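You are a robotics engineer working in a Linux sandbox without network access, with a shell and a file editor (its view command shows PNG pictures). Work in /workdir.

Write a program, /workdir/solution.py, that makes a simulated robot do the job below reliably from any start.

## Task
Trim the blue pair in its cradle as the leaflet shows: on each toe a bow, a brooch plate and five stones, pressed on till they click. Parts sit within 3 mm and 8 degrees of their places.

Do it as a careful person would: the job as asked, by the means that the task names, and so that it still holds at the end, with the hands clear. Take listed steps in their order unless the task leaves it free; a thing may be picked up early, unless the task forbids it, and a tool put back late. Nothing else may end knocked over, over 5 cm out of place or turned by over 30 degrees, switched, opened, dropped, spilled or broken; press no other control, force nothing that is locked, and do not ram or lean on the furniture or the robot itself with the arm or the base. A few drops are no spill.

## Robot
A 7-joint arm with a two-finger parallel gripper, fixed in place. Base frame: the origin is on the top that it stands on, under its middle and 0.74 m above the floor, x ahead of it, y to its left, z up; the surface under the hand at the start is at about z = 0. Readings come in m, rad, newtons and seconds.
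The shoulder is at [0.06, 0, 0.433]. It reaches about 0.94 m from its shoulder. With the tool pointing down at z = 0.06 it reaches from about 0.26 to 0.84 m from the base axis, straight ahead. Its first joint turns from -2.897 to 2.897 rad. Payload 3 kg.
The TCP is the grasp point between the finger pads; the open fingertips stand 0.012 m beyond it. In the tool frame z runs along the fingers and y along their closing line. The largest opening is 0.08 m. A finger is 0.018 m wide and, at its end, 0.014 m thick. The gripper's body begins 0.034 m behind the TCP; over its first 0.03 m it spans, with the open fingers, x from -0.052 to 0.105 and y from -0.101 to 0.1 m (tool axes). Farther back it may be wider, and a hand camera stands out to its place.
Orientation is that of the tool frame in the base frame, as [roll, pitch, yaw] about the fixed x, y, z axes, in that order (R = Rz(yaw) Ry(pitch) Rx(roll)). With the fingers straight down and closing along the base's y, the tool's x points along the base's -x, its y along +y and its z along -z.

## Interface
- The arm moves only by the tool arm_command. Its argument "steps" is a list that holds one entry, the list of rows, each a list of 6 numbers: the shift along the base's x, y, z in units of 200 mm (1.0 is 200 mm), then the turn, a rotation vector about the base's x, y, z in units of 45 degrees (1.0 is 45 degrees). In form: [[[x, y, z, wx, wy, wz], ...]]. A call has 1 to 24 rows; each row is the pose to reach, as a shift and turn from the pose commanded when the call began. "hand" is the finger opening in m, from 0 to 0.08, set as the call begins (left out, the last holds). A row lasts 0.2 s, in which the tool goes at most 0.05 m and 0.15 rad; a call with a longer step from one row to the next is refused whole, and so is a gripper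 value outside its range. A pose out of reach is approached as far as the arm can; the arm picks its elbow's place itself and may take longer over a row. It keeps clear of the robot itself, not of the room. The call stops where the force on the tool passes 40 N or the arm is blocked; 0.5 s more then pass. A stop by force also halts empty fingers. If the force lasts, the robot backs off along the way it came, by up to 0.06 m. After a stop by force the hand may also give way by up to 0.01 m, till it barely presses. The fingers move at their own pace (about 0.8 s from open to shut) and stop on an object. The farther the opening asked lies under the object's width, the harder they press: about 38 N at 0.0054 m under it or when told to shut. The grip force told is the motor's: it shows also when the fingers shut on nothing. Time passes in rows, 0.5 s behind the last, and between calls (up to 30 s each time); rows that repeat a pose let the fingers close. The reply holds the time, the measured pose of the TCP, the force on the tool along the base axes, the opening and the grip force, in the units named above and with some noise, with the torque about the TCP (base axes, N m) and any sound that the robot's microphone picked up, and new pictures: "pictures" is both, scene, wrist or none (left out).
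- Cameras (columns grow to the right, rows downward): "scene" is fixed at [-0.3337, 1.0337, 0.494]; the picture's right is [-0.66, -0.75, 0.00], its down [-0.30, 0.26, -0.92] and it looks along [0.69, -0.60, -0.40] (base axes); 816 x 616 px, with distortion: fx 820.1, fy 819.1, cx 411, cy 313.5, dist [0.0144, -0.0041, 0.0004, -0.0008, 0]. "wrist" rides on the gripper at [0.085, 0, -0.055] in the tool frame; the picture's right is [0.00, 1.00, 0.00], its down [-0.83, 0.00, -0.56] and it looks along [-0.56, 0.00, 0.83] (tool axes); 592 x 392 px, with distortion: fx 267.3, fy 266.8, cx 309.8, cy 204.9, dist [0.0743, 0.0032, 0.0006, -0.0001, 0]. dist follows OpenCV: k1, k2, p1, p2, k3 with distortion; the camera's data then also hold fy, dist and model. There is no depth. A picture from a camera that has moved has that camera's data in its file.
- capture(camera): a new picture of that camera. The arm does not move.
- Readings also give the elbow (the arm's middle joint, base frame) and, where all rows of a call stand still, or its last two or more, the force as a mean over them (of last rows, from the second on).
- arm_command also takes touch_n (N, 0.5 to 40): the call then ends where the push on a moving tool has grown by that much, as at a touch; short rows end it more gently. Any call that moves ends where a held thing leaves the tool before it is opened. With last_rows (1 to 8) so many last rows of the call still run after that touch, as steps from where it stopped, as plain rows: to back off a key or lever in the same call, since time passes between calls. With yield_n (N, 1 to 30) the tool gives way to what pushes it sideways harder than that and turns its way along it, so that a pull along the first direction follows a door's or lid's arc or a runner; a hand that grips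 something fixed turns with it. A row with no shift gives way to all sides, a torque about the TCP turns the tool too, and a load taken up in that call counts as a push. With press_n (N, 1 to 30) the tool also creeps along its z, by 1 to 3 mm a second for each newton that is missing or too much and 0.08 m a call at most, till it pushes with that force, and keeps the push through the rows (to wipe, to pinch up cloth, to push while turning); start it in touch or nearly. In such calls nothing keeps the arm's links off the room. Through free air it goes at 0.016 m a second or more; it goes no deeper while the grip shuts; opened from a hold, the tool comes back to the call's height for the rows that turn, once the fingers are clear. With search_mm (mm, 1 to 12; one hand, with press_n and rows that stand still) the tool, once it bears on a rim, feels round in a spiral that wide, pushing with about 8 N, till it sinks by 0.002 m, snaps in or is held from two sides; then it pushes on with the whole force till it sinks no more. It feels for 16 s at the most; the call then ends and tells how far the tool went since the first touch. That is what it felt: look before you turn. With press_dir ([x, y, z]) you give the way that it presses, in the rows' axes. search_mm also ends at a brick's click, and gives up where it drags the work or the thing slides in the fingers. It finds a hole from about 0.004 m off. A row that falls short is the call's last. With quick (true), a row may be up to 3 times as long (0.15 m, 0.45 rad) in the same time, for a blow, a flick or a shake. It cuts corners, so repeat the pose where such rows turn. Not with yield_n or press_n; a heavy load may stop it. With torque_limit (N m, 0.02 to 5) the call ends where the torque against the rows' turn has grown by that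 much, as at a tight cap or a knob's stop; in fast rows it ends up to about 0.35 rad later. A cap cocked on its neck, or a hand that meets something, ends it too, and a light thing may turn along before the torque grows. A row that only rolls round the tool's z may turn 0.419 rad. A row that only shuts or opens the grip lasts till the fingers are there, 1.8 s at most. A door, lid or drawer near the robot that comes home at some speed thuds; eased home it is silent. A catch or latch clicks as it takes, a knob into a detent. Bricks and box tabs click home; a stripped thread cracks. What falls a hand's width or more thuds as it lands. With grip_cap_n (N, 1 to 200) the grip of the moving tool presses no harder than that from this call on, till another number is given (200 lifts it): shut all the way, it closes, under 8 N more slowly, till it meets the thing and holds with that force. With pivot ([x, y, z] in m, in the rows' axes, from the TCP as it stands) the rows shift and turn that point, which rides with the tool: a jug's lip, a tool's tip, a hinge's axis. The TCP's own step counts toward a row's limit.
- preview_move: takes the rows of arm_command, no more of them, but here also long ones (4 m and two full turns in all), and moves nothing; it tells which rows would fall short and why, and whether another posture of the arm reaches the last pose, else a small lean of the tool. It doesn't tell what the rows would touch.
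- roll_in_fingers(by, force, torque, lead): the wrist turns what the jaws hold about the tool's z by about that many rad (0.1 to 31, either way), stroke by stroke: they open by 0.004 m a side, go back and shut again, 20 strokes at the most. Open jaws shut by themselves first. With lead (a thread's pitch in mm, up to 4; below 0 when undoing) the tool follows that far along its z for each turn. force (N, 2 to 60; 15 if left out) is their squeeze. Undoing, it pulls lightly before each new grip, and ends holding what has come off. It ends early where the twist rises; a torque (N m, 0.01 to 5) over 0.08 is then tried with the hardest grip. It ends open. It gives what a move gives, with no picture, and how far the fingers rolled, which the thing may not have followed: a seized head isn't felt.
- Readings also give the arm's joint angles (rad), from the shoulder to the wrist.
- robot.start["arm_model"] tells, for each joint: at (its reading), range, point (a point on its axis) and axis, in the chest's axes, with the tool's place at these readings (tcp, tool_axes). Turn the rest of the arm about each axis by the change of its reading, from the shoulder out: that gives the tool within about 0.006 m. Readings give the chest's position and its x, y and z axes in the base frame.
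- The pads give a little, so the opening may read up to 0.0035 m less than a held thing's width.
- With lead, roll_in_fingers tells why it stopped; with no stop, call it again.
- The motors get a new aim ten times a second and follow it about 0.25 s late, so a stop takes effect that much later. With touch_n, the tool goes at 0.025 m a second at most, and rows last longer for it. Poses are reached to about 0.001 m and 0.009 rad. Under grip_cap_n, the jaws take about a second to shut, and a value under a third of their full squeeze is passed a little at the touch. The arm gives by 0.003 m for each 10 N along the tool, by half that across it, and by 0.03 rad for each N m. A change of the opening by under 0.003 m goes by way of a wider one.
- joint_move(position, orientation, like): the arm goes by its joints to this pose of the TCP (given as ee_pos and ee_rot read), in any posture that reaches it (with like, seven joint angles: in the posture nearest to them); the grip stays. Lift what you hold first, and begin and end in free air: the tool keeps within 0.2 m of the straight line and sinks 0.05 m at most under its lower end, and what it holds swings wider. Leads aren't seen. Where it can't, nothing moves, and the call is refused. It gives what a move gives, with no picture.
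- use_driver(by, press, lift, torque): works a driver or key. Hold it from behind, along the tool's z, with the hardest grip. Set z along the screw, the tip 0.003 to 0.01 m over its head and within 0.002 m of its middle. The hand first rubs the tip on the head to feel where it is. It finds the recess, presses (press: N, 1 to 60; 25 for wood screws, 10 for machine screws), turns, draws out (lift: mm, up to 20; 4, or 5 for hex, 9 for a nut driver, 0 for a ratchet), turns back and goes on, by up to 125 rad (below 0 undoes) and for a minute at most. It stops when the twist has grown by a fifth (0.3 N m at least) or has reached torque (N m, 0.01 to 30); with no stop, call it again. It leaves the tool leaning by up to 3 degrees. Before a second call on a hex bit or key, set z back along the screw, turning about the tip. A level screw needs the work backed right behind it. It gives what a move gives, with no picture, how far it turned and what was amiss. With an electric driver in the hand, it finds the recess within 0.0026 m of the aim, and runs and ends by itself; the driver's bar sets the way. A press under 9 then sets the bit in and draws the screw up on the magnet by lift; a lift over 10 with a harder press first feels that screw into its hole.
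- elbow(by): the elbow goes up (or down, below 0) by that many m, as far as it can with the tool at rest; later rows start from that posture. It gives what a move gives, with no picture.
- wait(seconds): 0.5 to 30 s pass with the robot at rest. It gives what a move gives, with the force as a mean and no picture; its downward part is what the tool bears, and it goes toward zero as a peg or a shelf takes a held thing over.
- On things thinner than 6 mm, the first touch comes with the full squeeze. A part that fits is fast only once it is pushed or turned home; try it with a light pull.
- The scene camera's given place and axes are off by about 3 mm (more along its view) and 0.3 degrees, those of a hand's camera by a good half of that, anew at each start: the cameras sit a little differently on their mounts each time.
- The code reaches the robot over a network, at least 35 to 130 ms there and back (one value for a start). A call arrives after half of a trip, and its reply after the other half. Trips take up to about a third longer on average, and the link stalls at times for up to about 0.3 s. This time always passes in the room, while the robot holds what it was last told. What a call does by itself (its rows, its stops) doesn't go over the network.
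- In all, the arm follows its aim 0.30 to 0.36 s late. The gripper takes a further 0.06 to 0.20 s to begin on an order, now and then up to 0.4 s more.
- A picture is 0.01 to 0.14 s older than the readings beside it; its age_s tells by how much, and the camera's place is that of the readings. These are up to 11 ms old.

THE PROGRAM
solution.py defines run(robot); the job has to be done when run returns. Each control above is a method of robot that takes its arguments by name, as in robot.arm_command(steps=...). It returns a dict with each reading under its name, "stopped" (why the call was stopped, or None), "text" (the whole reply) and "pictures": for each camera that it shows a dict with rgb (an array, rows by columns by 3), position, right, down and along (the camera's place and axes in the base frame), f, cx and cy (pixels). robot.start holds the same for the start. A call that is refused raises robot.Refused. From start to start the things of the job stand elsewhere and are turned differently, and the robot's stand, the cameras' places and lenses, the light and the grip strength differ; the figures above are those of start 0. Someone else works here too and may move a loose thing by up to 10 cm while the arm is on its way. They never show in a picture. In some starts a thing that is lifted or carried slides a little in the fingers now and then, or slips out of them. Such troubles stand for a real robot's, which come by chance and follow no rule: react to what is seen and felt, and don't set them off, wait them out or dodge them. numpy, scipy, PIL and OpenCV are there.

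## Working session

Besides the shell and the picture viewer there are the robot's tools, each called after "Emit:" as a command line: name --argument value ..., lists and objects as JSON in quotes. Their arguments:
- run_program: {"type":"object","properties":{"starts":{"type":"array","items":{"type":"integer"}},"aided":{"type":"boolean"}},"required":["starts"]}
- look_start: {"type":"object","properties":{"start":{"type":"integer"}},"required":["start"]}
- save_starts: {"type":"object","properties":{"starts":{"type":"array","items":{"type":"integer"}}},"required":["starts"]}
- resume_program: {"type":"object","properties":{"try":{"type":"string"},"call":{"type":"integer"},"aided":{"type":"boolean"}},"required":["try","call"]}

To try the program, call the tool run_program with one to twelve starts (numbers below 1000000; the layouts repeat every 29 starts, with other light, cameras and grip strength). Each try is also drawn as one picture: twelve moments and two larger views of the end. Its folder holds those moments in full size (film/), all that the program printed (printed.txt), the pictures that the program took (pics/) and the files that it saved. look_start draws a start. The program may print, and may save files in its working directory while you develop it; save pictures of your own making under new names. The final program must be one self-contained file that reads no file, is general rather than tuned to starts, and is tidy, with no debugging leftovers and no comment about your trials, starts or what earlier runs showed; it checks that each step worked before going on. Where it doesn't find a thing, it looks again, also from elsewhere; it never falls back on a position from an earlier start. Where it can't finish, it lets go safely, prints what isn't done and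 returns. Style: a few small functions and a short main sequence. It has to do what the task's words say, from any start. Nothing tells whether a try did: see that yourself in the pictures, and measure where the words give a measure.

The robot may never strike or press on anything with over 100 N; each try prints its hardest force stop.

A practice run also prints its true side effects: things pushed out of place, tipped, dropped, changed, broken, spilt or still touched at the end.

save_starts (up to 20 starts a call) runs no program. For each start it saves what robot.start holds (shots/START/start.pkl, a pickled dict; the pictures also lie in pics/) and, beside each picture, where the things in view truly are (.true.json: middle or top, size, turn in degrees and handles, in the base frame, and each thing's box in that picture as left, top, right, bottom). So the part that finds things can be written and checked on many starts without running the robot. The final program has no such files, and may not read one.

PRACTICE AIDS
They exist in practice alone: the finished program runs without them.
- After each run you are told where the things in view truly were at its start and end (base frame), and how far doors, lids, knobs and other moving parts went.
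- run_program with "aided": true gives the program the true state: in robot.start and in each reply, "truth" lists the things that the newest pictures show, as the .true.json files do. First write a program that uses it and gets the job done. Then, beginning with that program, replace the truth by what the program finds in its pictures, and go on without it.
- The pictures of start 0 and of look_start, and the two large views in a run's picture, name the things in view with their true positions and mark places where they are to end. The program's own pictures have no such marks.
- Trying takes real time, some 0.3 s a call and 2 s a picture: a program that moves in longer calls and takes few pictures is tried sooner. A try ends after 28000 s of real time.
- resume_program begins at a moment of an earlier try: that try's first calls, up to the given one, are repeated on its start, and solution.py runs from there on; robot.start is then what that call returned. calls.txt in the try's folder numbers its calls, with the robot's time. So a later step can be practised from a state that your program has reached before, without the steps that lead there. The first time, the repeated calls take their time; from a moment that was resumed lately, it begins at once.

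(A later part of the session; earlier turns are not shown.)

```bash
cd /workdir; wc -l src/*; cat dev/b.sh; cat dev/ed.py; ls runs | tail -15
```

```text
  121 src/a_geometry.py
  211 src/b_vision.py
  183 src/c_things.py
  223 src/d_arm.py
  215 src/e_bench.py
  301 src/f_find.py
  252 src/g_handle.py
  234 src/h_main.py
 1740 total
cd /workdir; cat src/[a-z]_*.py "$@" > solution.py; python3 -m py_compile solution.py && python3 -m pyflakes solution.py 2>/dev/null; rm -rf __pycache__
def sub(f,a,b,n=1):
    s=open(f).read(); assert s.count(a)>=1,(f,a); open(f,'w').write(s.replace(a,b) if n==0 else s.replace(a,b,n))
def between(f,a,b,new):
    s=open(f).read(); i=s.index(a); j=s.index(b,i+1) if b else len(s); open(f,'w').write(s[:i]+new+s[j:])
A,B,C,D,E_,F,G,H=['/workdir/src/'+x for x in('a_geometry.py','b_vision.py','c_things.py','d_arm.py','e_bench.py','f_find.py','g_handle.py','h_main.py')]
030_start73
030_start79
030_start84
030_start86
031_start100
031_start59
031_start88
031_start90
031_start91
031_start92
031_start93
031_start95
031_start97
031_start98
031_start99
```

```bash
cd /workdir; cat src/a_geometry.py src/b_vision.py
```

```text
"""Trim the blue pair in its cradle: shoes, bows, brooch plates, pink stones, centre stones.

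Lengths are in mm and angles in degrees. A pose is a 4 x 4 matrix. The hand's frame has z up
along the fingers, y along their closing line, and the wrist camera on its -x side.
"""
from contextlib import contextmanager, suppress
from dataclasses import dataclass
from functools import cache, lru_cache
from heapq import heappop, heappush, nlargest
from itertools import islice, product
from operator import itemgetter

import cv2
import numpy as np
from scipy import ndimage
from scipy.spatial.transform import Rotation

inv = np.linalg.inv
norm = np.linalg.norm


class Setback(Exception):
    """A step did not work out."""


class NoRoom(Setback):
    """The hand has no free way to do something."""


# ---------------------------------------------------------------- poses and solids

def pose(x=0.0, y=0.0, z=0.0, yaw=0.0, pitch=0.0, roll=0.0):
    turn = Rotation.from_euler('ZYX', [yaw, pitch, roll], degrees=True)
    return frame(turn.as_matrix(), (x, y, z))


def frame(axes, origin):
    place = np.eye(4)
    place[:3, :3], place[:3, 3] = axes, origin
    return place


def apply(place, points):
    return np.asarray(points) @ place[:3, :3].T + place[:3, 3]


def raised(place, height):
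    return frame(place[:3, :3], place[:3, 3] + (0, 0, height))


def angles(place):
    """Yaw, pitch and roll."""
    return Rotation.from_matrix(place[:3, :3]).as_euler('ZYX', degrees=True)


def heading(place):
    return np.degrees(np.arctan2(-place[0, 1], place[1, 1]))


def tilt(place):
    return np.degrees(np.arccos(np.clip(place[2, 2], -1, 1)))


def turn_between(start, end):
    return Rotation.from_matrix(end[:3, :3] @ start[:3, :3].T).as_rotvec(degrees=True)


def apart(one, other):
    """Distance as seen from above."""
    return norm(one[:2, 3] - other[:2, 3])


def blend(start, end, share):
    turn = Rotation.from_rotvec(share * turn_between(start, end), degrees=True).as_matrix()
    return frame(turn @ start[:3, :3], start[:3, 3] + share * (end[:3, 3] - start[:3, 3]))


def wrapped(angle, low=-180.0):
    return (angle - low) % 360 + low


def box(x, y, z, rounding=0.0):
    """A box by its three ranges; rounding widens it all round in plan."""
    ranges = np.array([x, y, z], float)
    return np.r_[ranges.mean(1), np.ptp(ranges, axis=1) / 2, rounding]


def pillar(x, y, radius, z):
    return box((x, x), (y, y), z, radius)


def gaps(boxes, points):
    """How far each point keeps from each box, in plan and in height; negative inside."""
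    gap = np.abs(points[..., None, :] - boxes[:, :3]) - boxes[:, 3:6]
    plan = gap[..., :2]
    plan = norm(np.maximum(plan, 0), axis=-1) + np.minimum(plan.max(-1), 0) - boxes[:, 6]
    return plan, gap[..., 2]


def corners_of(block):
    """Points round the lower and upper rim of a box."""
    turns = np.radians(np.arange(15, 360, 30))
    outward = np.c_[np.cos(turns), np.sin(turns), 0 * turns]
    rim = np.sign(outward) * block[3:6] + outward * block[6]
    return block[:3] + np.vstack([rim + (0, 0, side * block[5]) for side in (-1, 1)])


def skin(boxes, spacing):
    """Points that cover the faces of boxes."""
    points = []
    for block in boxes:
        half = block[3:6] + (block[6], block[6], 0)
        ticks = [np.linspace(-1, 1, int(np.ceil(2 * size / spacing)) + 1) for size in half]
        grid = np.array(list(product(*ticks)))
        grid = grid[np.abs(grid).max(1) == 1]
        if block[6]:
            grid[:, :2] /= np.maximum(norm(grid[:, :2], axis=1, keepdims=True), 1)
        points.append(block[:3] + grid * half)
    return np.vstack(points)


# ---------------------------------------------------------------- seeing outlines

# Weights on red, green and blue that set a colour off against what lies around it.
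GOLD, YELLOW, PINK, GREEN = (0, 6, -9), (3, 1.5, -6.5), (3, -7.5, 4.5), (-3.3, 3.3, 0)
BLUE, WOOD, WHITE, DARK = (-3, 0, 3), (3, 0, -3), (0, 2.5, 2.5), (-1.2, -1.2, -1.2)


def outline(corners, colour, spacing, side=(0, 0), closed=True):
    """Points along the rim of a coloured face that lies to the left of the corners' run.

    A row holds the point, the outward normal, the colour, and how far outward and upward
    the side face runs that shares this colour.
    """
    corners = np.array(corners, float)
    ends = np.roll(corners, -1, 0) if closed else corners[1:]
    rows = []
    for start, end in zip(corners, ends):
        along = end - start
        count = max(1, round(norm(along) / spacing))
        normal = np.array([along[1], -along[0], 0]) / norm(along[:2])
        rows += [np.r_[start + along * (i + 0.5) / count, normal, colour, side]
                 for i in range(count)]
    return np.array(rows)


def rectangle(x, y, z, length, width):
    return [(x + a * length / 2, y + b * width / 2, z)
            for a, b in ((1, -1), (1, 1), (-1, 1), (-1, -1))]


def arc(x, y, z, radius, start=0, end=345, count=24):
    return [(x + radius * np.cos(a), y + radius * np.sin(a), z)
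            for a in np.radians(np.linspace(start, end, count))]


def moved(shape, place):
    return np.c_[apply(place, shape[:, :3]), shape[:, 3:6] @ place[:3, :3].T, shape[:, 6:]]


def contrast(inside, outside, colour):
    """About 1 or more where the inside has that colour and the outside has not."""
    return ((inside - outside) * colour).sum(-1) / ((inside + outside).sum(-1) / 3 + 20)


class View:
    """A picture with the pose of its camera (x right, y down, z along)."""

    def __init__(self, picture, eye=None):
        self.eye = self.given_eye(picture) if eye is None else eye
        self.rgb = cv2.GaussianBlur(picture['rgb'].astype(np.float32), (0, 0), 0.6)
        self.focal = np.array([picture['f'], picture.get('fy', picture['f'])])
        self.centre = np.array([picture['cx'], picture['cy']])
        self.lens = picture.get('dist', np.zeros(5))

    @staticmethod
    def given_eye(picture):
        axes = np.array([picture['right'], picture['down'], picture['along']]).T
        return frame(Rotation.from_matrix(axes).as_matrix(), 1000 * np.array(picture['position']))

    def project(self, points):
        seen = apply(inv(self.eye), points)
        x, y = np.moveaxis(seen[..., :2] / np.maximum(seen[..., 2:], 1), -1, 0)
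        k1, k2, p1, p2, k3 = self.lens
        r2 = np.minimum(x * x + y * y, 3)
        gain = 1 + r2 * (k1 + r2 * (k2 + r2 * k3)) + 2 * (p1 * y + p2 * x)
        return np.stack([x * gain + p2 * r2, y * gain + p1 * r2], -1) * self.focal + self.centre

    def colours(self, pixels):
        """The colours at an array of pixel places; nan outside the picture."""
        return cv2.remap(self.rgb, pixels.astype(np.float32), None, cv2.INTER_LINEAR,
                         borderValue=(np.nan,) * 3)

    def hide(self, points):
        """Blank what a convex body covers."""
        corners = np.clip(self.project(points), -5000, 5000).astype(np.int32)
        mask = cv2.fillConvexPoly(np.zeros(self.rgb.shape[:2], np.uint8), cv2.convexHull(corners), 1)
        self.rgb[mask > 0] = np.nan


def plan_grid(about, reach, step):
    """Points of a level grid that reaches so far along a pose's x and y."""
    ticks = [step * np.arange(-(size // step), size // step + 1) for size in reach]
    return apply(about, np.stack(np.meshgrid(*ticks, 0, indexing='ij'), -1)[:, :, 0])


def peaks(score, spacing, least):
    """The cells of a score's local maxima, best first."""
    cells = np.argwhere((score == ndimage.maximum_filter(score, spacing)) & (score > least))
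    return sorted(map(tuple, cells), key=lambda cell: -score[cell])


def scan(view, shape, about, reach, step, yaws, least, close=False):
    """Level poses within reach of a pose where the picture shows a shape, as (score, pose)."""
    shape = shape[::1 + len(shape) // 90]
    rim = int(norm(shape[:, :2], axis=1).max() / step) + 3
    grid = plan_grid(about, np.add(reach, (rim + 0.01) * step), step)
    rows, columns = np.subtract(grid.shape[:2], 2 * rim)

    @cache
    def layer(level, colour):
        rgb = view.colours(view.project(grid + (0, 0, level * step)))
        rgb = (rgb[:-1, :-1] + rgb[1:, :-1] + rgb[:-1, 1:] + rgb[1:, 1:]) / 4
        return np.stack([rgb @ np.float32(colour), rgb.mean(-1) + 10])

    @lru_cache(150)
    def edges(level, colour, across):
        inside = layer(level, colour)
        outside = np.roll(inside, across, (1, 2))
        return np.nan_to_num(np.clip((inside[0] - outside[0]) / (inside[1] + outside[1]), -1, 1))

    best, best_yaw = np.full((rows, columns), -1.0), np.zeros((rows, columns))
    for yaw in yaws:
        turned = moved(shape, pose(yaw=yaw))
        if close:
            turned[:, :3] = silhouette(turned, apply(inv(about), view.eye[:3, 3]))
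        layers = [(round(row[2] / step), tuple(row[6:9])) for row in turned.tolist()]
        inner, outer = (np.floor(turned[:, :2] / step + side * turned[:, 3:5]).astype(int) + rim
                        for side in (-1.4, 1.4))
        score = np.zeros((rows, columns), np.float32)
        for key, (i, j), across in zip(layers, inner.tolist(), (inner - outer).tolist()):
            score += edges(*key, tuple(across))[i:i + rows, j:j + columns]
        best_yaw[score > best] = yaw
        best = np.maximum(best, score)
    best /= len(shape)
    return [(best[i, j], pose(*grid[i + rim, j + rim], heading(about) + best_yaw[i, j]))
            for i, j in peaks(best, rim, least)]


def spots(view, colour, about, reach, least):
    """Where the picture shows a speck of a colour on a level, as (score, pose)."""
    grid = plan_grid(about, reach, 2.0)
    rgb = cv2.GaussianBlur(view.colours(view.project(grid)), (5, 5), 1.0)
    ring = np.round(arc(0, 0, 0, 7, 0, 330, 12))[:, :2].astype(int)
    rises = [contrast(rgb, np.roll(rgb, shift, (0, 1)), np.float32(colour)) for shift in ring]
    score = np.sort(np.nan_to_num(rises), 0)[2]
    return [(score[cell], pose(*grid[cell])) for cell in peaks(score, 9, least)]


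def silhouette(shape, eye):
    """The rim's points, or those across the side face where these stand farther out."""
    sight = eye - shape[:, :3]
    ahead = (sight * shape[:, 3:6]).sum(1)
    farther = shape[:, 9] * sight[:, 2] > shape[:, 10] * ahead
    side = shape[:, 9:10] * shape[:, 3:6] + shape[:, 10:] * (0, 0, 1)
    return shape[:, :3] + farther[:, None] * side


def find_edges(view, shape, place, reach):
    """Pair a placed shape's silhouette with the edges that the picture shows within reach of it.

    Gives the points that have an edge, the edges' pixels and normals, and the count in view.
    """
    eye = apply(inv(place), view.eye[:3, 3])
    points = silhouette(shape, eye)
    pixels = view.project(apply(place, points))
    along = view.project(apply(place, points + np.cross(shape[:, 3:6], (0, 0, 0.1)))) - pixels
    normals = along[:, ::-1] * (1, -1) / norm(along, axis=1, keepdims=True)
    span = np.clip(reach * view.focal[0] / norm(eye), 2, 16)
    offsets = np.arange(-np.ceil(span) - 1.5, np.ceil(span) + 1.6, 0.5)
    profile = view.colours(pixels[:, None] + offsets[:, None] * normals[:, None])
    strength = contrast(profile[:, :-4], profile[:, 4:], shape[:, None, 6:9])
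    in_view = np.isfinite(strength).all(1)
    rise = ((profile[:, :-4] - profile[:, 4:]) * shape[:, None, 6:9]).sum(-1)
    offsets, rows = offsets[2:-2], np.arange(len(shape))
    crest = (rise[:, 1:-1] >= rise[:, :-2]) & (rise[:, 1:-1] > rise[:, 2:])
    merit = crest * strength[:, 1:-1] * (1 - 0.5 * (offsets[1:-1] / span) ** 2)
    peak = 1 + np.nan_to_num(merit).argmax(1)
    keep = in_view & crest[rows, peak - 1] & (strength[rows, peak] > 0.22)
    before, at, after = (rise[rows, peak + k][keep] for k in (-1, 0, 1))
    shift = offsets[peak[keep]] + 0.25 * (before - after) / (before - 2 * at + after)
    return points[keep], pixels[keep] + shift[:, None] * normals[keep], normals[keep], in_view.sum()


def settle(misfit, step):
    """One robust Gauss-Newton update of parameters that are expected near 0, within about 1."""
    miss = misfit(step)
    slope = np.array([(misfit(step + nudge) - miss) / 1e-3 for nudge in 1e-3 * np.eye(len(step))])
    change = np.zeros(len(step))
    for scale in (8, 4, 2, 1, 0.7, 0.7):
        weighted = slope / (1 + ((miss + change @ slope) / scale) ** 2)
        change = np.linalg.solve(weighted @ slope.T + np.eye(len(step)), -weighted @ miss - step)
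    return step + change


def fit(shape, place, views, slack, reach=3.0, mount_slack=()):
    """Lay a shape on the edges that the views show; gives its pose and the share that matches.

    slack is how far each of pose()'s arguments may be off. With mount_slack the cameras'
    common mounting error is fitted too, and the views are corrected by it.
    """
    slack = np.r_[slack, np.zeros(6 - len(slack)), mount_slack]
    eyes = [view.eye for view in views]

    def misfit(step):
        change = step * slack
        trial, mount = place @ pose(*change[:6]), pose(*change[6:])
        misses = []
        for view, eye, (points, pixels, normals, _) in zip(views, eyes, edges):
            view.eye = eye @ mount
            misses.append(((view.project(apply(trial, points)) - pixels) * normals).sum(1))
        return np.concatenate(misses)

    step, fitted = np.zeros(len(slack)), place
    for share in (1, 0.6, 0.3, 0.3):
        edges = [find_edges(view, shape, fitted, share * reach) for view in views]
        step = settle(misfit, step)
        fitted, misses = place @ pose(*(step * slack)[:6]), misfit(step)
    in_view = max(sum(found[3] for found in edges), len(shape) * len(views) / 3)
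    return fitted, (np.abs(misses) < 1.2).sum() / in_view
```

```bash
cd /workdir; cat src/c_things.py src/d_arm.py
```

```text
# ---------------------------------------------------------------- the things of the job

@dataclass(eq=False)
class Kind:
    """What a sort of thing looks like and takes up, in a frame at the middle of its underside."""
    name: str
    shape: np.ndarray
    solid: list
    symmetry: int = 360     # the turn after which it looks the same
    step: float = 2.0       # grid on which it is looked for

    def __post_init__(self):
        self.solid = np.array(self.solid)
        self.corners = np.array([corners_of(block) for block in self.solid])
        self.radius = norm(self.shape[:, :2], axis=1).max()
        self.height = self.corners[..., 2].max()

    @property
    def yaws(self):
        return np.arange(0, self.symmetry, min(15, 1.5 * np.degrees(self.step / self.radius)))

    @property
    def turns(self):
        return [pose(yaw=yaw) for yaw in range(0, 360, self.symmetry)]


@dataclass(eq=False)
class Part(Kind):
    holds: tuple = ()       # (cost, pose of the fingertips, width between them, greatest lean)
    travel: float = 0.0     # way from meeting its post, pin or socket until it is seated
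    push: float = 10.0      # force that seats it, N
    fallen: tuple = ()      # (shape, yaws, pose) of the other ways in which it comes to rest


def shoe_kind(name, outward, sticker):
    """The frame lies under the post, with x towards the heel."""
    throat = [(45.3, -33.2, 24.2), (33.4, -31.9, 28.6), (22.3, -24.4, 36.7), (13.4, -11.7, 42.8),
              (10.6, -0.4, 43.8), (13.4, 10.3, 42.4), (20.8, 21.5, 37.7), (30.2, 29.5, 30.2),
              (41.2, 33.7, 23.7), (50.4, 34, 20.7)]
    throat = [(x, outward * y, z) for x, y, z in throat[::outward]]
    label = [(x, y, z + 0.3 * (x - 141.9)) for x, y, z in arc(141.9, outward * 0.9, 62.5, 11)]
    shape = np.vstack([outline(rectangle(0, 0, 44.5, 15.5, 21.5), GOLD, 2.4, side=(0, -5)),
                       outline(label, sticker, 3), outline(throat, BLUE, 4, closed=False)])
    profile = ((-67, -52, 12, 18), (-52, -38, 18, 24), (-38, -25, 23, 29), (-25, -9, 32, 39),
               (-9, 16, 37, 44.5), (16, 85, 38, 40), (85, 112, 28, 56), (112, 140, 30, 78),
               (140, 165, 29, 98), (165, 183, 23, 110))
    solid = [box((start, end), (-side, side), (0, top)) for start, end, side, top in profile]
    holds = [(cost, pose(x, outward * y, z, -0.8 * outward), width, 0) for cost, x, y, z, width
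             in ((0, 86, 3.3, 20, 50), (4, 88, 3.3, 26, 50), (15, 142, 1, 68, 57))]
    return Part(name, shape, solid + [box((-3, 3), (-3, 3), (0, 59.5))], step=3.0, holds=holds,
                travel=18.0)


def bow_kind():
    quarter = [(7.9, 0), (7.9, 8.5), (7.3, 8.6), (14.1, 30.9), (14.2, 33.4), (13, 36), (9.4, 37)]
    half = quarter + [(-x, y) for x, y in quarter[:0:-1]]
    rim = [(side * x, side * y, 6) for side in (1, -1) for x, y in half]
    solid = [box((-7.5, 7.5), (-9, 9), (0, 6)), box((-11, 11), (-22, 22), (0, 6))]
    solid += [box((-14, 14), sorted((side * 22, side * 37)), (0, 6)) for side in (1, -1)]
    holds = [(0, pose(z=1.2, yaw=90), 15, 22), (12, pose(z=1.2), 74, 15)]
    holds += [(30, pose(0, y, 1.2, 90), 28, 22) for y in (32, -32)]
    return Part('bow', outline(rim, WHITE, 2, side=(0, -4.6)), solid, symmetry=180, holds=holds,
                travel=14.5)


def plate_kind():
    lobe = outline(arc(12.1, 12.1, 3, 7.6, -90, 180, 18), GOLD, 2, side=(0, -3.3), closed=False)
    flank = outline([(11.8, -4.5, 3), (11.8, 4.5, 3)], GOLD, 2, side=(0, -3.3), closed=False)
    shape = np.vstack([moved(np.vstack([lobe, flank]), pose(yaw=yaw)) for yaw in range(0, 360, 90)])
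    solid = [pillar(x, y, radius, (0, top)) for x, y in PINS for radius, top in ((7.5, 3), (2, 8))]
    solid.append(box((-12, 12), (-12, 12), (0, 3)))
    holds = [(0, pose(z=-2.5), 37, 0), (8, pose(z=0.6), 37, 0), (6, pose(z=-3, yaw=45), 49, 32)]
    return Part('brooch plate', shape, solid, symmetry=90, step=1.5, holds=holds, travel=8.5)


def lying_shape(colour, girth, cup, gem):
    """A stone on its side, with the gem towards x and the frame under the middle of the cup."""
    def rim(x, radius, way):
        return [(x, way * y, z) for z, y, _ in arc(girth, 0, 0, radius, -74, 74, 6)]

    base, mouth = rim(-cup / 2, girth, -1), rim(cup / 2, girth, 1)
    girdle, table = rim(cup / 2, gem, -1), rim(cup / 2 + 0.53 * gem, 0.55 * gem, 1)
    runs = (([mouth[-1], *base, mouth[0]], GOLD), ([girdle[-1], *table, girdle[0]], colour),
            (mouth, GOLD), (girdle, colour))
    edges = [outline(run, tint, girth / 5, closed=False) for run, tint in runs]
    for edge in edges[:2]:
        edge[:, 10] = 2 * (girth - edge[:, 2])
    return np.vstack(edges)


def upturned_shape(girth, cup, bore, rest):
    """A stone that rests on its gem and shows its bore."""
    rim = arc(0, 0, 0, girth, -83, 83, 12) + arc(0, 0, cup, girth, 97, 263, 12)
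    return np.vstack([outline(apply(rest, run)[::-1], colour, girth / 4)
                      for run, colour in ((rim, GOLD), (arc(0, 0, 0, bore, 0, 330, 12), DARK))])


def stone_kind(name, colour, girth, cup, height, gem, bore, travel, holds):
    """A gem in a gold cup of some radius and height, with a bore underneath."""
    girdle = outline(arc(0, 0, cup, gem, 0, 350, 36), colour, gem, side=(-0.15 * gem, 0.38 * gem))
    on_head = np.vstack([outline(arc(0, 0, height, girth), GOLD, girth, side=(0, -cup)),
                         outline(arc(0, 0, height, bore), DARK, bore)])
    on_facet = pose(-0.37 * cup, 0, 0.73 * girth + 0.68 * cup, pitch=133)
    yaws = range(0, 360, 15)
    fallen = [(lying_shape(colour, girth, cup, gem), yaws, pose(-cup / 2, 0, girth, pitch=90)),
              (upturned_shape(girth, cup, bore, on_facet), yaws, on_facet),
              (on_head, [0], pose(z=height, pitch=180))]
    return Part(name, girdle, [pillar(0, 0, girth, (0, height))], symmetry=15, step=gem / 4,
                holds=[(0, tips, 2 * girth, 45) for tips in holds], travel=travel, push=20.0,
                fallen=fallen)


def cradle_kind():
    """x points from the toes to the heels, y to the right shoe's side."""
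    faces = [outline(arc(*spot, 11), colour, 6) for spot, colour in zip(STICKERS, (GREEN, YELLOW))]
    faces.append(outline(rectangle(0, 0, 18, 260, 230), WOOD, 12, side=(0, -18)))
    solid = [box((-130, 130), (-115, 115), (0, 18))]
    for y in (57.5, -57.5):
        faces.append(outline(rectangle(97, y, 26, 38, 38), DARK, 6, side=(0, -8)))
        solid.append(box((78, 116), (y - 19, y + 19), (0, 26)))
    solid += [pillar(-87.3, y, 5, (0, 36)) for y in (-85, -26.7, 26.7, 85)]
    return Kind('cradle', np.vstack(faces), solid, step=4.0)


def mat_kind():
    """x points away from the robot. Long edges that run on past the corners count against it."""
    faces = [outline(rectangle(0, 0, MAT_TOP, 380, 972), BLUE, 15)]
    for side, (start, end) in product((1, -1), ((500, 650), (-650, -500))):
        run = [(side * 190, side * start, MAT_TOP), (side * 190, side * end, MAT_TOP)]
        faces.append(outline(run, WOOD, 15, closed=False))
    return Kind('mat', np.vstack(faces), [box((-190, 190), (-486, 486), (-50, MAT_TOP))],
                symmetry=180, step=8.0)


def leaflet_kind():
    """The frame lies at the middle of its foot; it leans back along x, towards a wall."""
    rim = [(60, 210, 104), (0, 210, 0), (0, -210, 0), (60, -210, 104)]
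    sides = [outline(rim[k:k + 2], (-3, 0, 4), 5, closed=False) for k in (0, 2)]
    solid = [box((x, 220), (-213, 213), (0, 1.73 * x + 9)) for x in range(0, 155, 5)]
    return Kind('leaflet', np.vstack(sides + [outline(rim[1:3], WHITE, 15, closed=False)]),
                solid + [box((200, 400), (-2000, 2000), (0, 2000))], step=4.0)


PINS = ((12, 12), (-12, 12), (-12, -12), (12, -12))
STICKERS = ((-113, -92, 18), (-113, 92, 18))
MAT_TOP = 9.0
RACK = Kind('rack', outline(rectangle(0, 0, 3, 270, 55), WOOD, 6, side=(0, -3)),
            [box((-137, 137), (-28, 28), (0, 3)), box((-137, 137), (-11.5, 11.5), (0, 12))],
            symmetry=180, step=3.0)
MAT, LEAFLET, CRADLE = mat_kind(), leaflet_kind(), cradle_kind()
LEFT_SHOE, RIGHT_SHOE = shoe_kind('left shoe', -1, GREEN), shoe_kind('right shoe', 1, YELLOW)
BOW, PLATE = bow_kind(), plate_kind()
PINK_STONE = stone_kind('pink stone', PINK, girth=6.5, cup=7.9, height=11, gem=5.75, bore=2.4,
                        travel=4.5, holds=[pose(3, 0, 2), pose(-3, 0, 2)])
GREEN_STONE = stone_kind('centre stone', GREEN, girth=9, cup=14, height=19, gem=7.7, bore=4.2,
                         travel=7.0, holds=[pose(z=11.7)])
SHOES, FLATS, STONES = (LEFT_SHOE, RIGHT_SHOE), (BOW, PLATE), (PINK_STONE, GREEN_STONE)


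@dataclass(eq=False)
class Thing:
    """A thing that lies loose, or rides on a parent: the cradle, another part or the arm."""
    kind: Kind
    local: np.ndarray
    parent: object = None
    score: float = 1.0      # how clearly it was seen

    @property
    def place(self):
        return self.local if self.parent is None else self.parent.place @ self.local

    @property
    def middle(self):
        return apply(self.place, self.kind.solid[:, :3].mean(0))

    def seen_at(self, place):
        self.local = place if self.parent is None else inv(self.parent.place) @ place

    def hand_to(self, parent):
        place, self.parent = self.place, parent
        self.seen_at(place)


# ---------------------------------------------------------------- the arm

SHOULDER = np.array([60.0, 0.0, 433.0])
STRETCH = (217.0, 716.0)    # least and greatest distance from the shoulder to the wrist
UPPER_ARM, FOREARM = 326.6, 392.8
LEAST_BEND = -27.0          # of the hand against the forearm
TWIST = (-142.0, 232.0)     # range of the hand's yaw against the arm's direction
EASY_TWIST = (-95.0, 185.0)
TIP = 12.3                  # the fingertips stand this far beyond the hand's origin
GIVE = np.array([0.15, 0.15, 0.3])  # mm per N
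FINGER = np.vstack([skin([box((-9, 9), (0, 14), (-TIP, 8))], 4.5),
                    skin([box((-11, 11), (4, 28), (14, 34))], 10)])
BODY = np.vstack([skin([box((-23, 23), (-102, 102), (33, 110)), box((23, 53), (-26, 26), (43, 85)),
                        box((-103, -70), (-26, 26), (45, 90)),
                        box((-115, -100), (-26, 26), (63, 90))], 16),
                  skin([pillar(0, 0, 52, (110, 160)), pillar(0, 0, 100, (160, 260))], 35)])


def fingers(opening):
    finger = FINGER + (0, opening / 2, 0)
    return finger, finger * (1, -1, 1)


def wrist_point(hand):
    """Where the wrist's axes cross, measured from the shoulder."""
    up = hand[:3, 2]
    flange = hand[:3, 3] + 207 * up - SHOULDER
    outward = flange * (1, 1, 0)
    outward -= up * (outward @ up)
    return flange - 88 * outward / norm(outward)


def overreach(hand):
    """1 where a pose is too far for the arm, -1 where it is too near, else 0."""
    wrist = wrist_point(hand)
    stretch = norm(wrist)
    if not STRETCH[0] <= stretch <= STRETCH[1]:
        return np.sign(stretch - STRETCH[0])
    corner = np.arccos((stretch ** 2 + FOREARM ** 2 - UPPER_ARM ** 2) / (2 * stretch * FOREARM))
    forearm = np.degrees(np.arccos(wrist[2] / stretch) + corner) + 12.1
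    lean = np.degrees(np.arcsin(hand[:2, 2] @ wrist[:2] / norm(wrist[:2])))
    return -1 if 180 + lean - forearm < LEAST_BEND else 0


def polar(hand):
    """Azimuth, radius, height, twist, pitch and roll."""
    x, y, _ = hand[:3, 3] - SHOULDER
    azimuth, (yaw, pitch, roll) = np.degrees(np.arctan2(y, x)), angles(hand)
    return np.array([azimuth, np.hypot(x, y), hand[2, 3], yaw - azimuth, pitch, roll])


def from_polar(azimuth, radius, z, twist, pitch, roll):
    """That pose, drawn in or pushed out as far as the arm's reach asks."""
    outward = np.array([np.cos(np.radians(azimuth)), np.sin(np.radians(azimuth)), 0])
    hand = pose(*(SHOULDER + radius * outward)[:2], z, azimuth + twist, pitch, roll)
    for _ in range(100):
        excess = overreach(hand)
        if not excess:
            break
        hand[:3, 3] -= 2 * excess * outward
    return hand


def spaced(corners, stride):
    """Polar poses that lead from corner to corner, round the robot, at most a stride apart."""
    line = [corners[0]]
    for start, end in zip(corners, corners[1:]):
        change = end - start
        way = np.hypot(np.radians(change[0]) * max(start[1], end[1]), norm(change[1:3]))
        count = int(max(way, 5 * norm([change[0] + change[3], *change[4:]])) / stride) + 1
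        line += [start + change * (k + 1) / count for k in range(count)]
    return np.array(line)


def straight(start, end, stride=36.0):
    count = int(max(norm(end[:3, 3] - start[:3, 3]) / stride, norm(turn_between(start, end)) / 8.3))
    return [blend(start, end, (k + 1) / (count + 1)) for k in range(count + 1)]


class Arm:
    """The robot's controls in terms of absolute hand poses."""

    def __init__(self, robot):
        self.robot = robot
        self.clicks = 0                             # stones heard to snap on, less those that popped
        self.load, self.load_bias = None, pose()    # the held part, and how it seemed misplaced
        self.note(robot.start)
        self.start = self.aim = self.place
        self.mount = inv(self.place) @ View.given_eye(robot.start['pictures']['wrist'])

    def note(self, reply):
        tool = Rotation.from_euler('xyz', reply['ee_rot']).as_matrix()
        self.place = frame(tool * (-1, 1, -1), 1000 * np.array(reply['ee_pos']))
        self.width = 1000 * reply['grip_width']
        self.wrist = -np.degrees(reply['joint angles'][6])
        self.contorted = abs(reply['joint angles'][2]) > 1.2 or abs(reply['joint angles'][4]) > 2
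        self.force = np.array(reply['wrist_force'], float)
        heard = ' '.join(line for line in reply['text'].splitlines() if line.startswith('heard'))
        self.clicks += heard.count('snap') + heard.count('click') - heard.count('pop')
        self.reply = reply

    def load_parts(self):
        """Points on each box of what the fingers hold, in the hand's frame."""
        load = self.load
        boxes = load.kind.solid if load else ()
        return [apply(load.local, skin([block], 4 + load.kind.radius / 8)) for block in boxes]

    def view(self, blanked=True):
        """The wrist's latest picture, by default without the fingers and what they hold."""
        view = View(self.reply['pictures']['wrist'], self.place @ self.mount)
        for points in (*fingers(self.width), *self.load_parts()) if blanked else ():
            view.hide(apply(self.place, points))
        return view

    def polar(self, hand):
        """Polar pose with the twist by which the wrist gets there."""
        values = polar(hand)
        nearest = wrapped(values[3], self.wrist - 180)
        values[3] = nearest if TWIST[0] < nearest < TWIST[1] else wrapped(nearest, -135)
        return values

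    def effort(self, hand):
        """How unwelcome a pose is, for the wrist's way and strain and for nearness to the base."""
        _, radius, _, twist, _, _ = self.polar(hand)
        strain = abs(twist - np.clip(twist, *EASY_TWIST))
        return abs(twist - self.wrist) / 120 + strain / 8 + max(0, 320 - radius) / 30

    def rows(self, path):
        rows, last = [], np.zeros(3)
        for hand in path:
            turn = turn_between(self.aim, hand)
            last = min(turn, turn * (1 - 360 / max(norm(turn), 1e-6)), key=lambda t: norm(t - last))
            rows.append([*(hand[:3, 3] - self.aim[:3, 3]) / 200, *last / 45])
        return [np.array(rows).tolist()]

    def can_follow(self, path):
        path = path[::-1][::1 + len(path) // 24][::-1]
        return 'fall short' not in self.robot.preview_move(steps=self.rows(path))['text']

    def follow(self, path, opening=None, picture=False, **options):
        """Go through the poses; False where something ended the motion early."""
        if opening is not None:
            options['hand'] = opening / 1000
        path = [row for start, end in zip([self.aim, *path], path) for row in straight(start, end, 49)]
        chunks = -(-len(path) // 24)
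        for k in range(chunks):
            part = path[k * len(path) // chunks:(k + 1) * len(path) // chunks]
            pictures = 'wrist' if picture and k == chunks - 1 else 'none'
            self.note(self.robot.arm_command(steps=self.rows(part), pictures=pictures, **options))
            ended = bool(self.reply['stopped']) or 'out of reach' in self.reply['text']
            self.aim = self.place if ended or 'press_n' in options else part[-1]
            if ended:
                return False
        return True

    def travel(self, path, opening=None, picture=False):
        """Follow a path through free air and come to rest."""
        if not self.follow(path + [path[-1]] * 2, opening, picture):
            raise Setback(f"the arm was stopped: {self.reply['stopped'] or 'out of reach'}")
        self.mind_load()
        strayed = norm(self.place[:3, 3] - self.aim[:3, 3]) > 2.5
        self.aim = blend(self.aim, self.place, 1 if strayed else 0.25)

    @property
    def lost_load(self):
        return self.load is not None and self.width < 4

    def mind_load(self):
        if self.lost_load:
            raise Setback(f'the {self.load.kind.name} has slipped out')

    def home_in(self, goal, weights=(1, 1, 0), tries=2):
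        """Correct what is left between the hand and a pose that it has gone to."""
        for _ in range(tries):
            if norm((self.place - goal)[:3, 3] * weights) > 0.8:
                self.aim = blend(self.aim, self.place, 0.5)
                self.travel(straight(self.aim, goal))

    def ease(self, keep=0.0):
        """Give way until the hand presses on nothing, but for a downward push to keep."""
        self.follow([self.aim] * 2)
        excess = self.force - (0, 0, np.clip(self.force[2], 0, keep))
        if norm(excess) > 3:
            self.follow([pose(*GIVE * excess) @ self.aim] * 3)
        self.aim = self.place

    def feel_to(self, goal, force, stride=2.0):
        """Go slowly towards a pose; False if the hand met that force first."""
        arrived = self.follow(straight(self.aim, goal, stride), touch_n=force)
        self.mind_load()
        return arrived

    def press(self, force, **search):
        """Push down until the hand sinks no more."""
        for _ in range(4):
            height, clicks = self.place[2, 3], self.clicks
            self.follow([self.aim] * 6, press_n=force, press_dir=[0, 0, -1], **search)
            self.mind_load()
            if search or self.clicks > clicks or height - self.place[2, 3] < 1.5:
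                break

    def rise(self, height, picture=False):
        self.travel(straight(self.aim, raised(self.aim, height), 10), picture=picture)

    def grip(self, opening, picture=False):
        self.follow([self.aim] * 2, opening, picture)

    def open_up(self):
        self.grip(min(80, self.width + 10))

    def reset_posture(self, hand):
        """Go to a pose in free air so that elbow and forearm end in the arm's plane."""
        azimuth, _, _, twist, _, _ = np.radians(self.polar(hand))
        tool = Rotation.from_matrix(hand[:3, :3] * (-1, 1, -1)).as_euler('xyz')
        with suppress(self.robot.Refused):
            if abs(self.reply['joint angles'][4]) > 0.4:
                self.note(self.robot.elbow(by=0.4))
            self.note(self.robot.joint_move(position=(hand[:3, 3] / 1000).tolist(),
                                            orientation=tool.tolist(),
                                            like=[azimuth, 0, 0, 2.5, 0, 0.6, -twist]))
        self.aim = self.place
```

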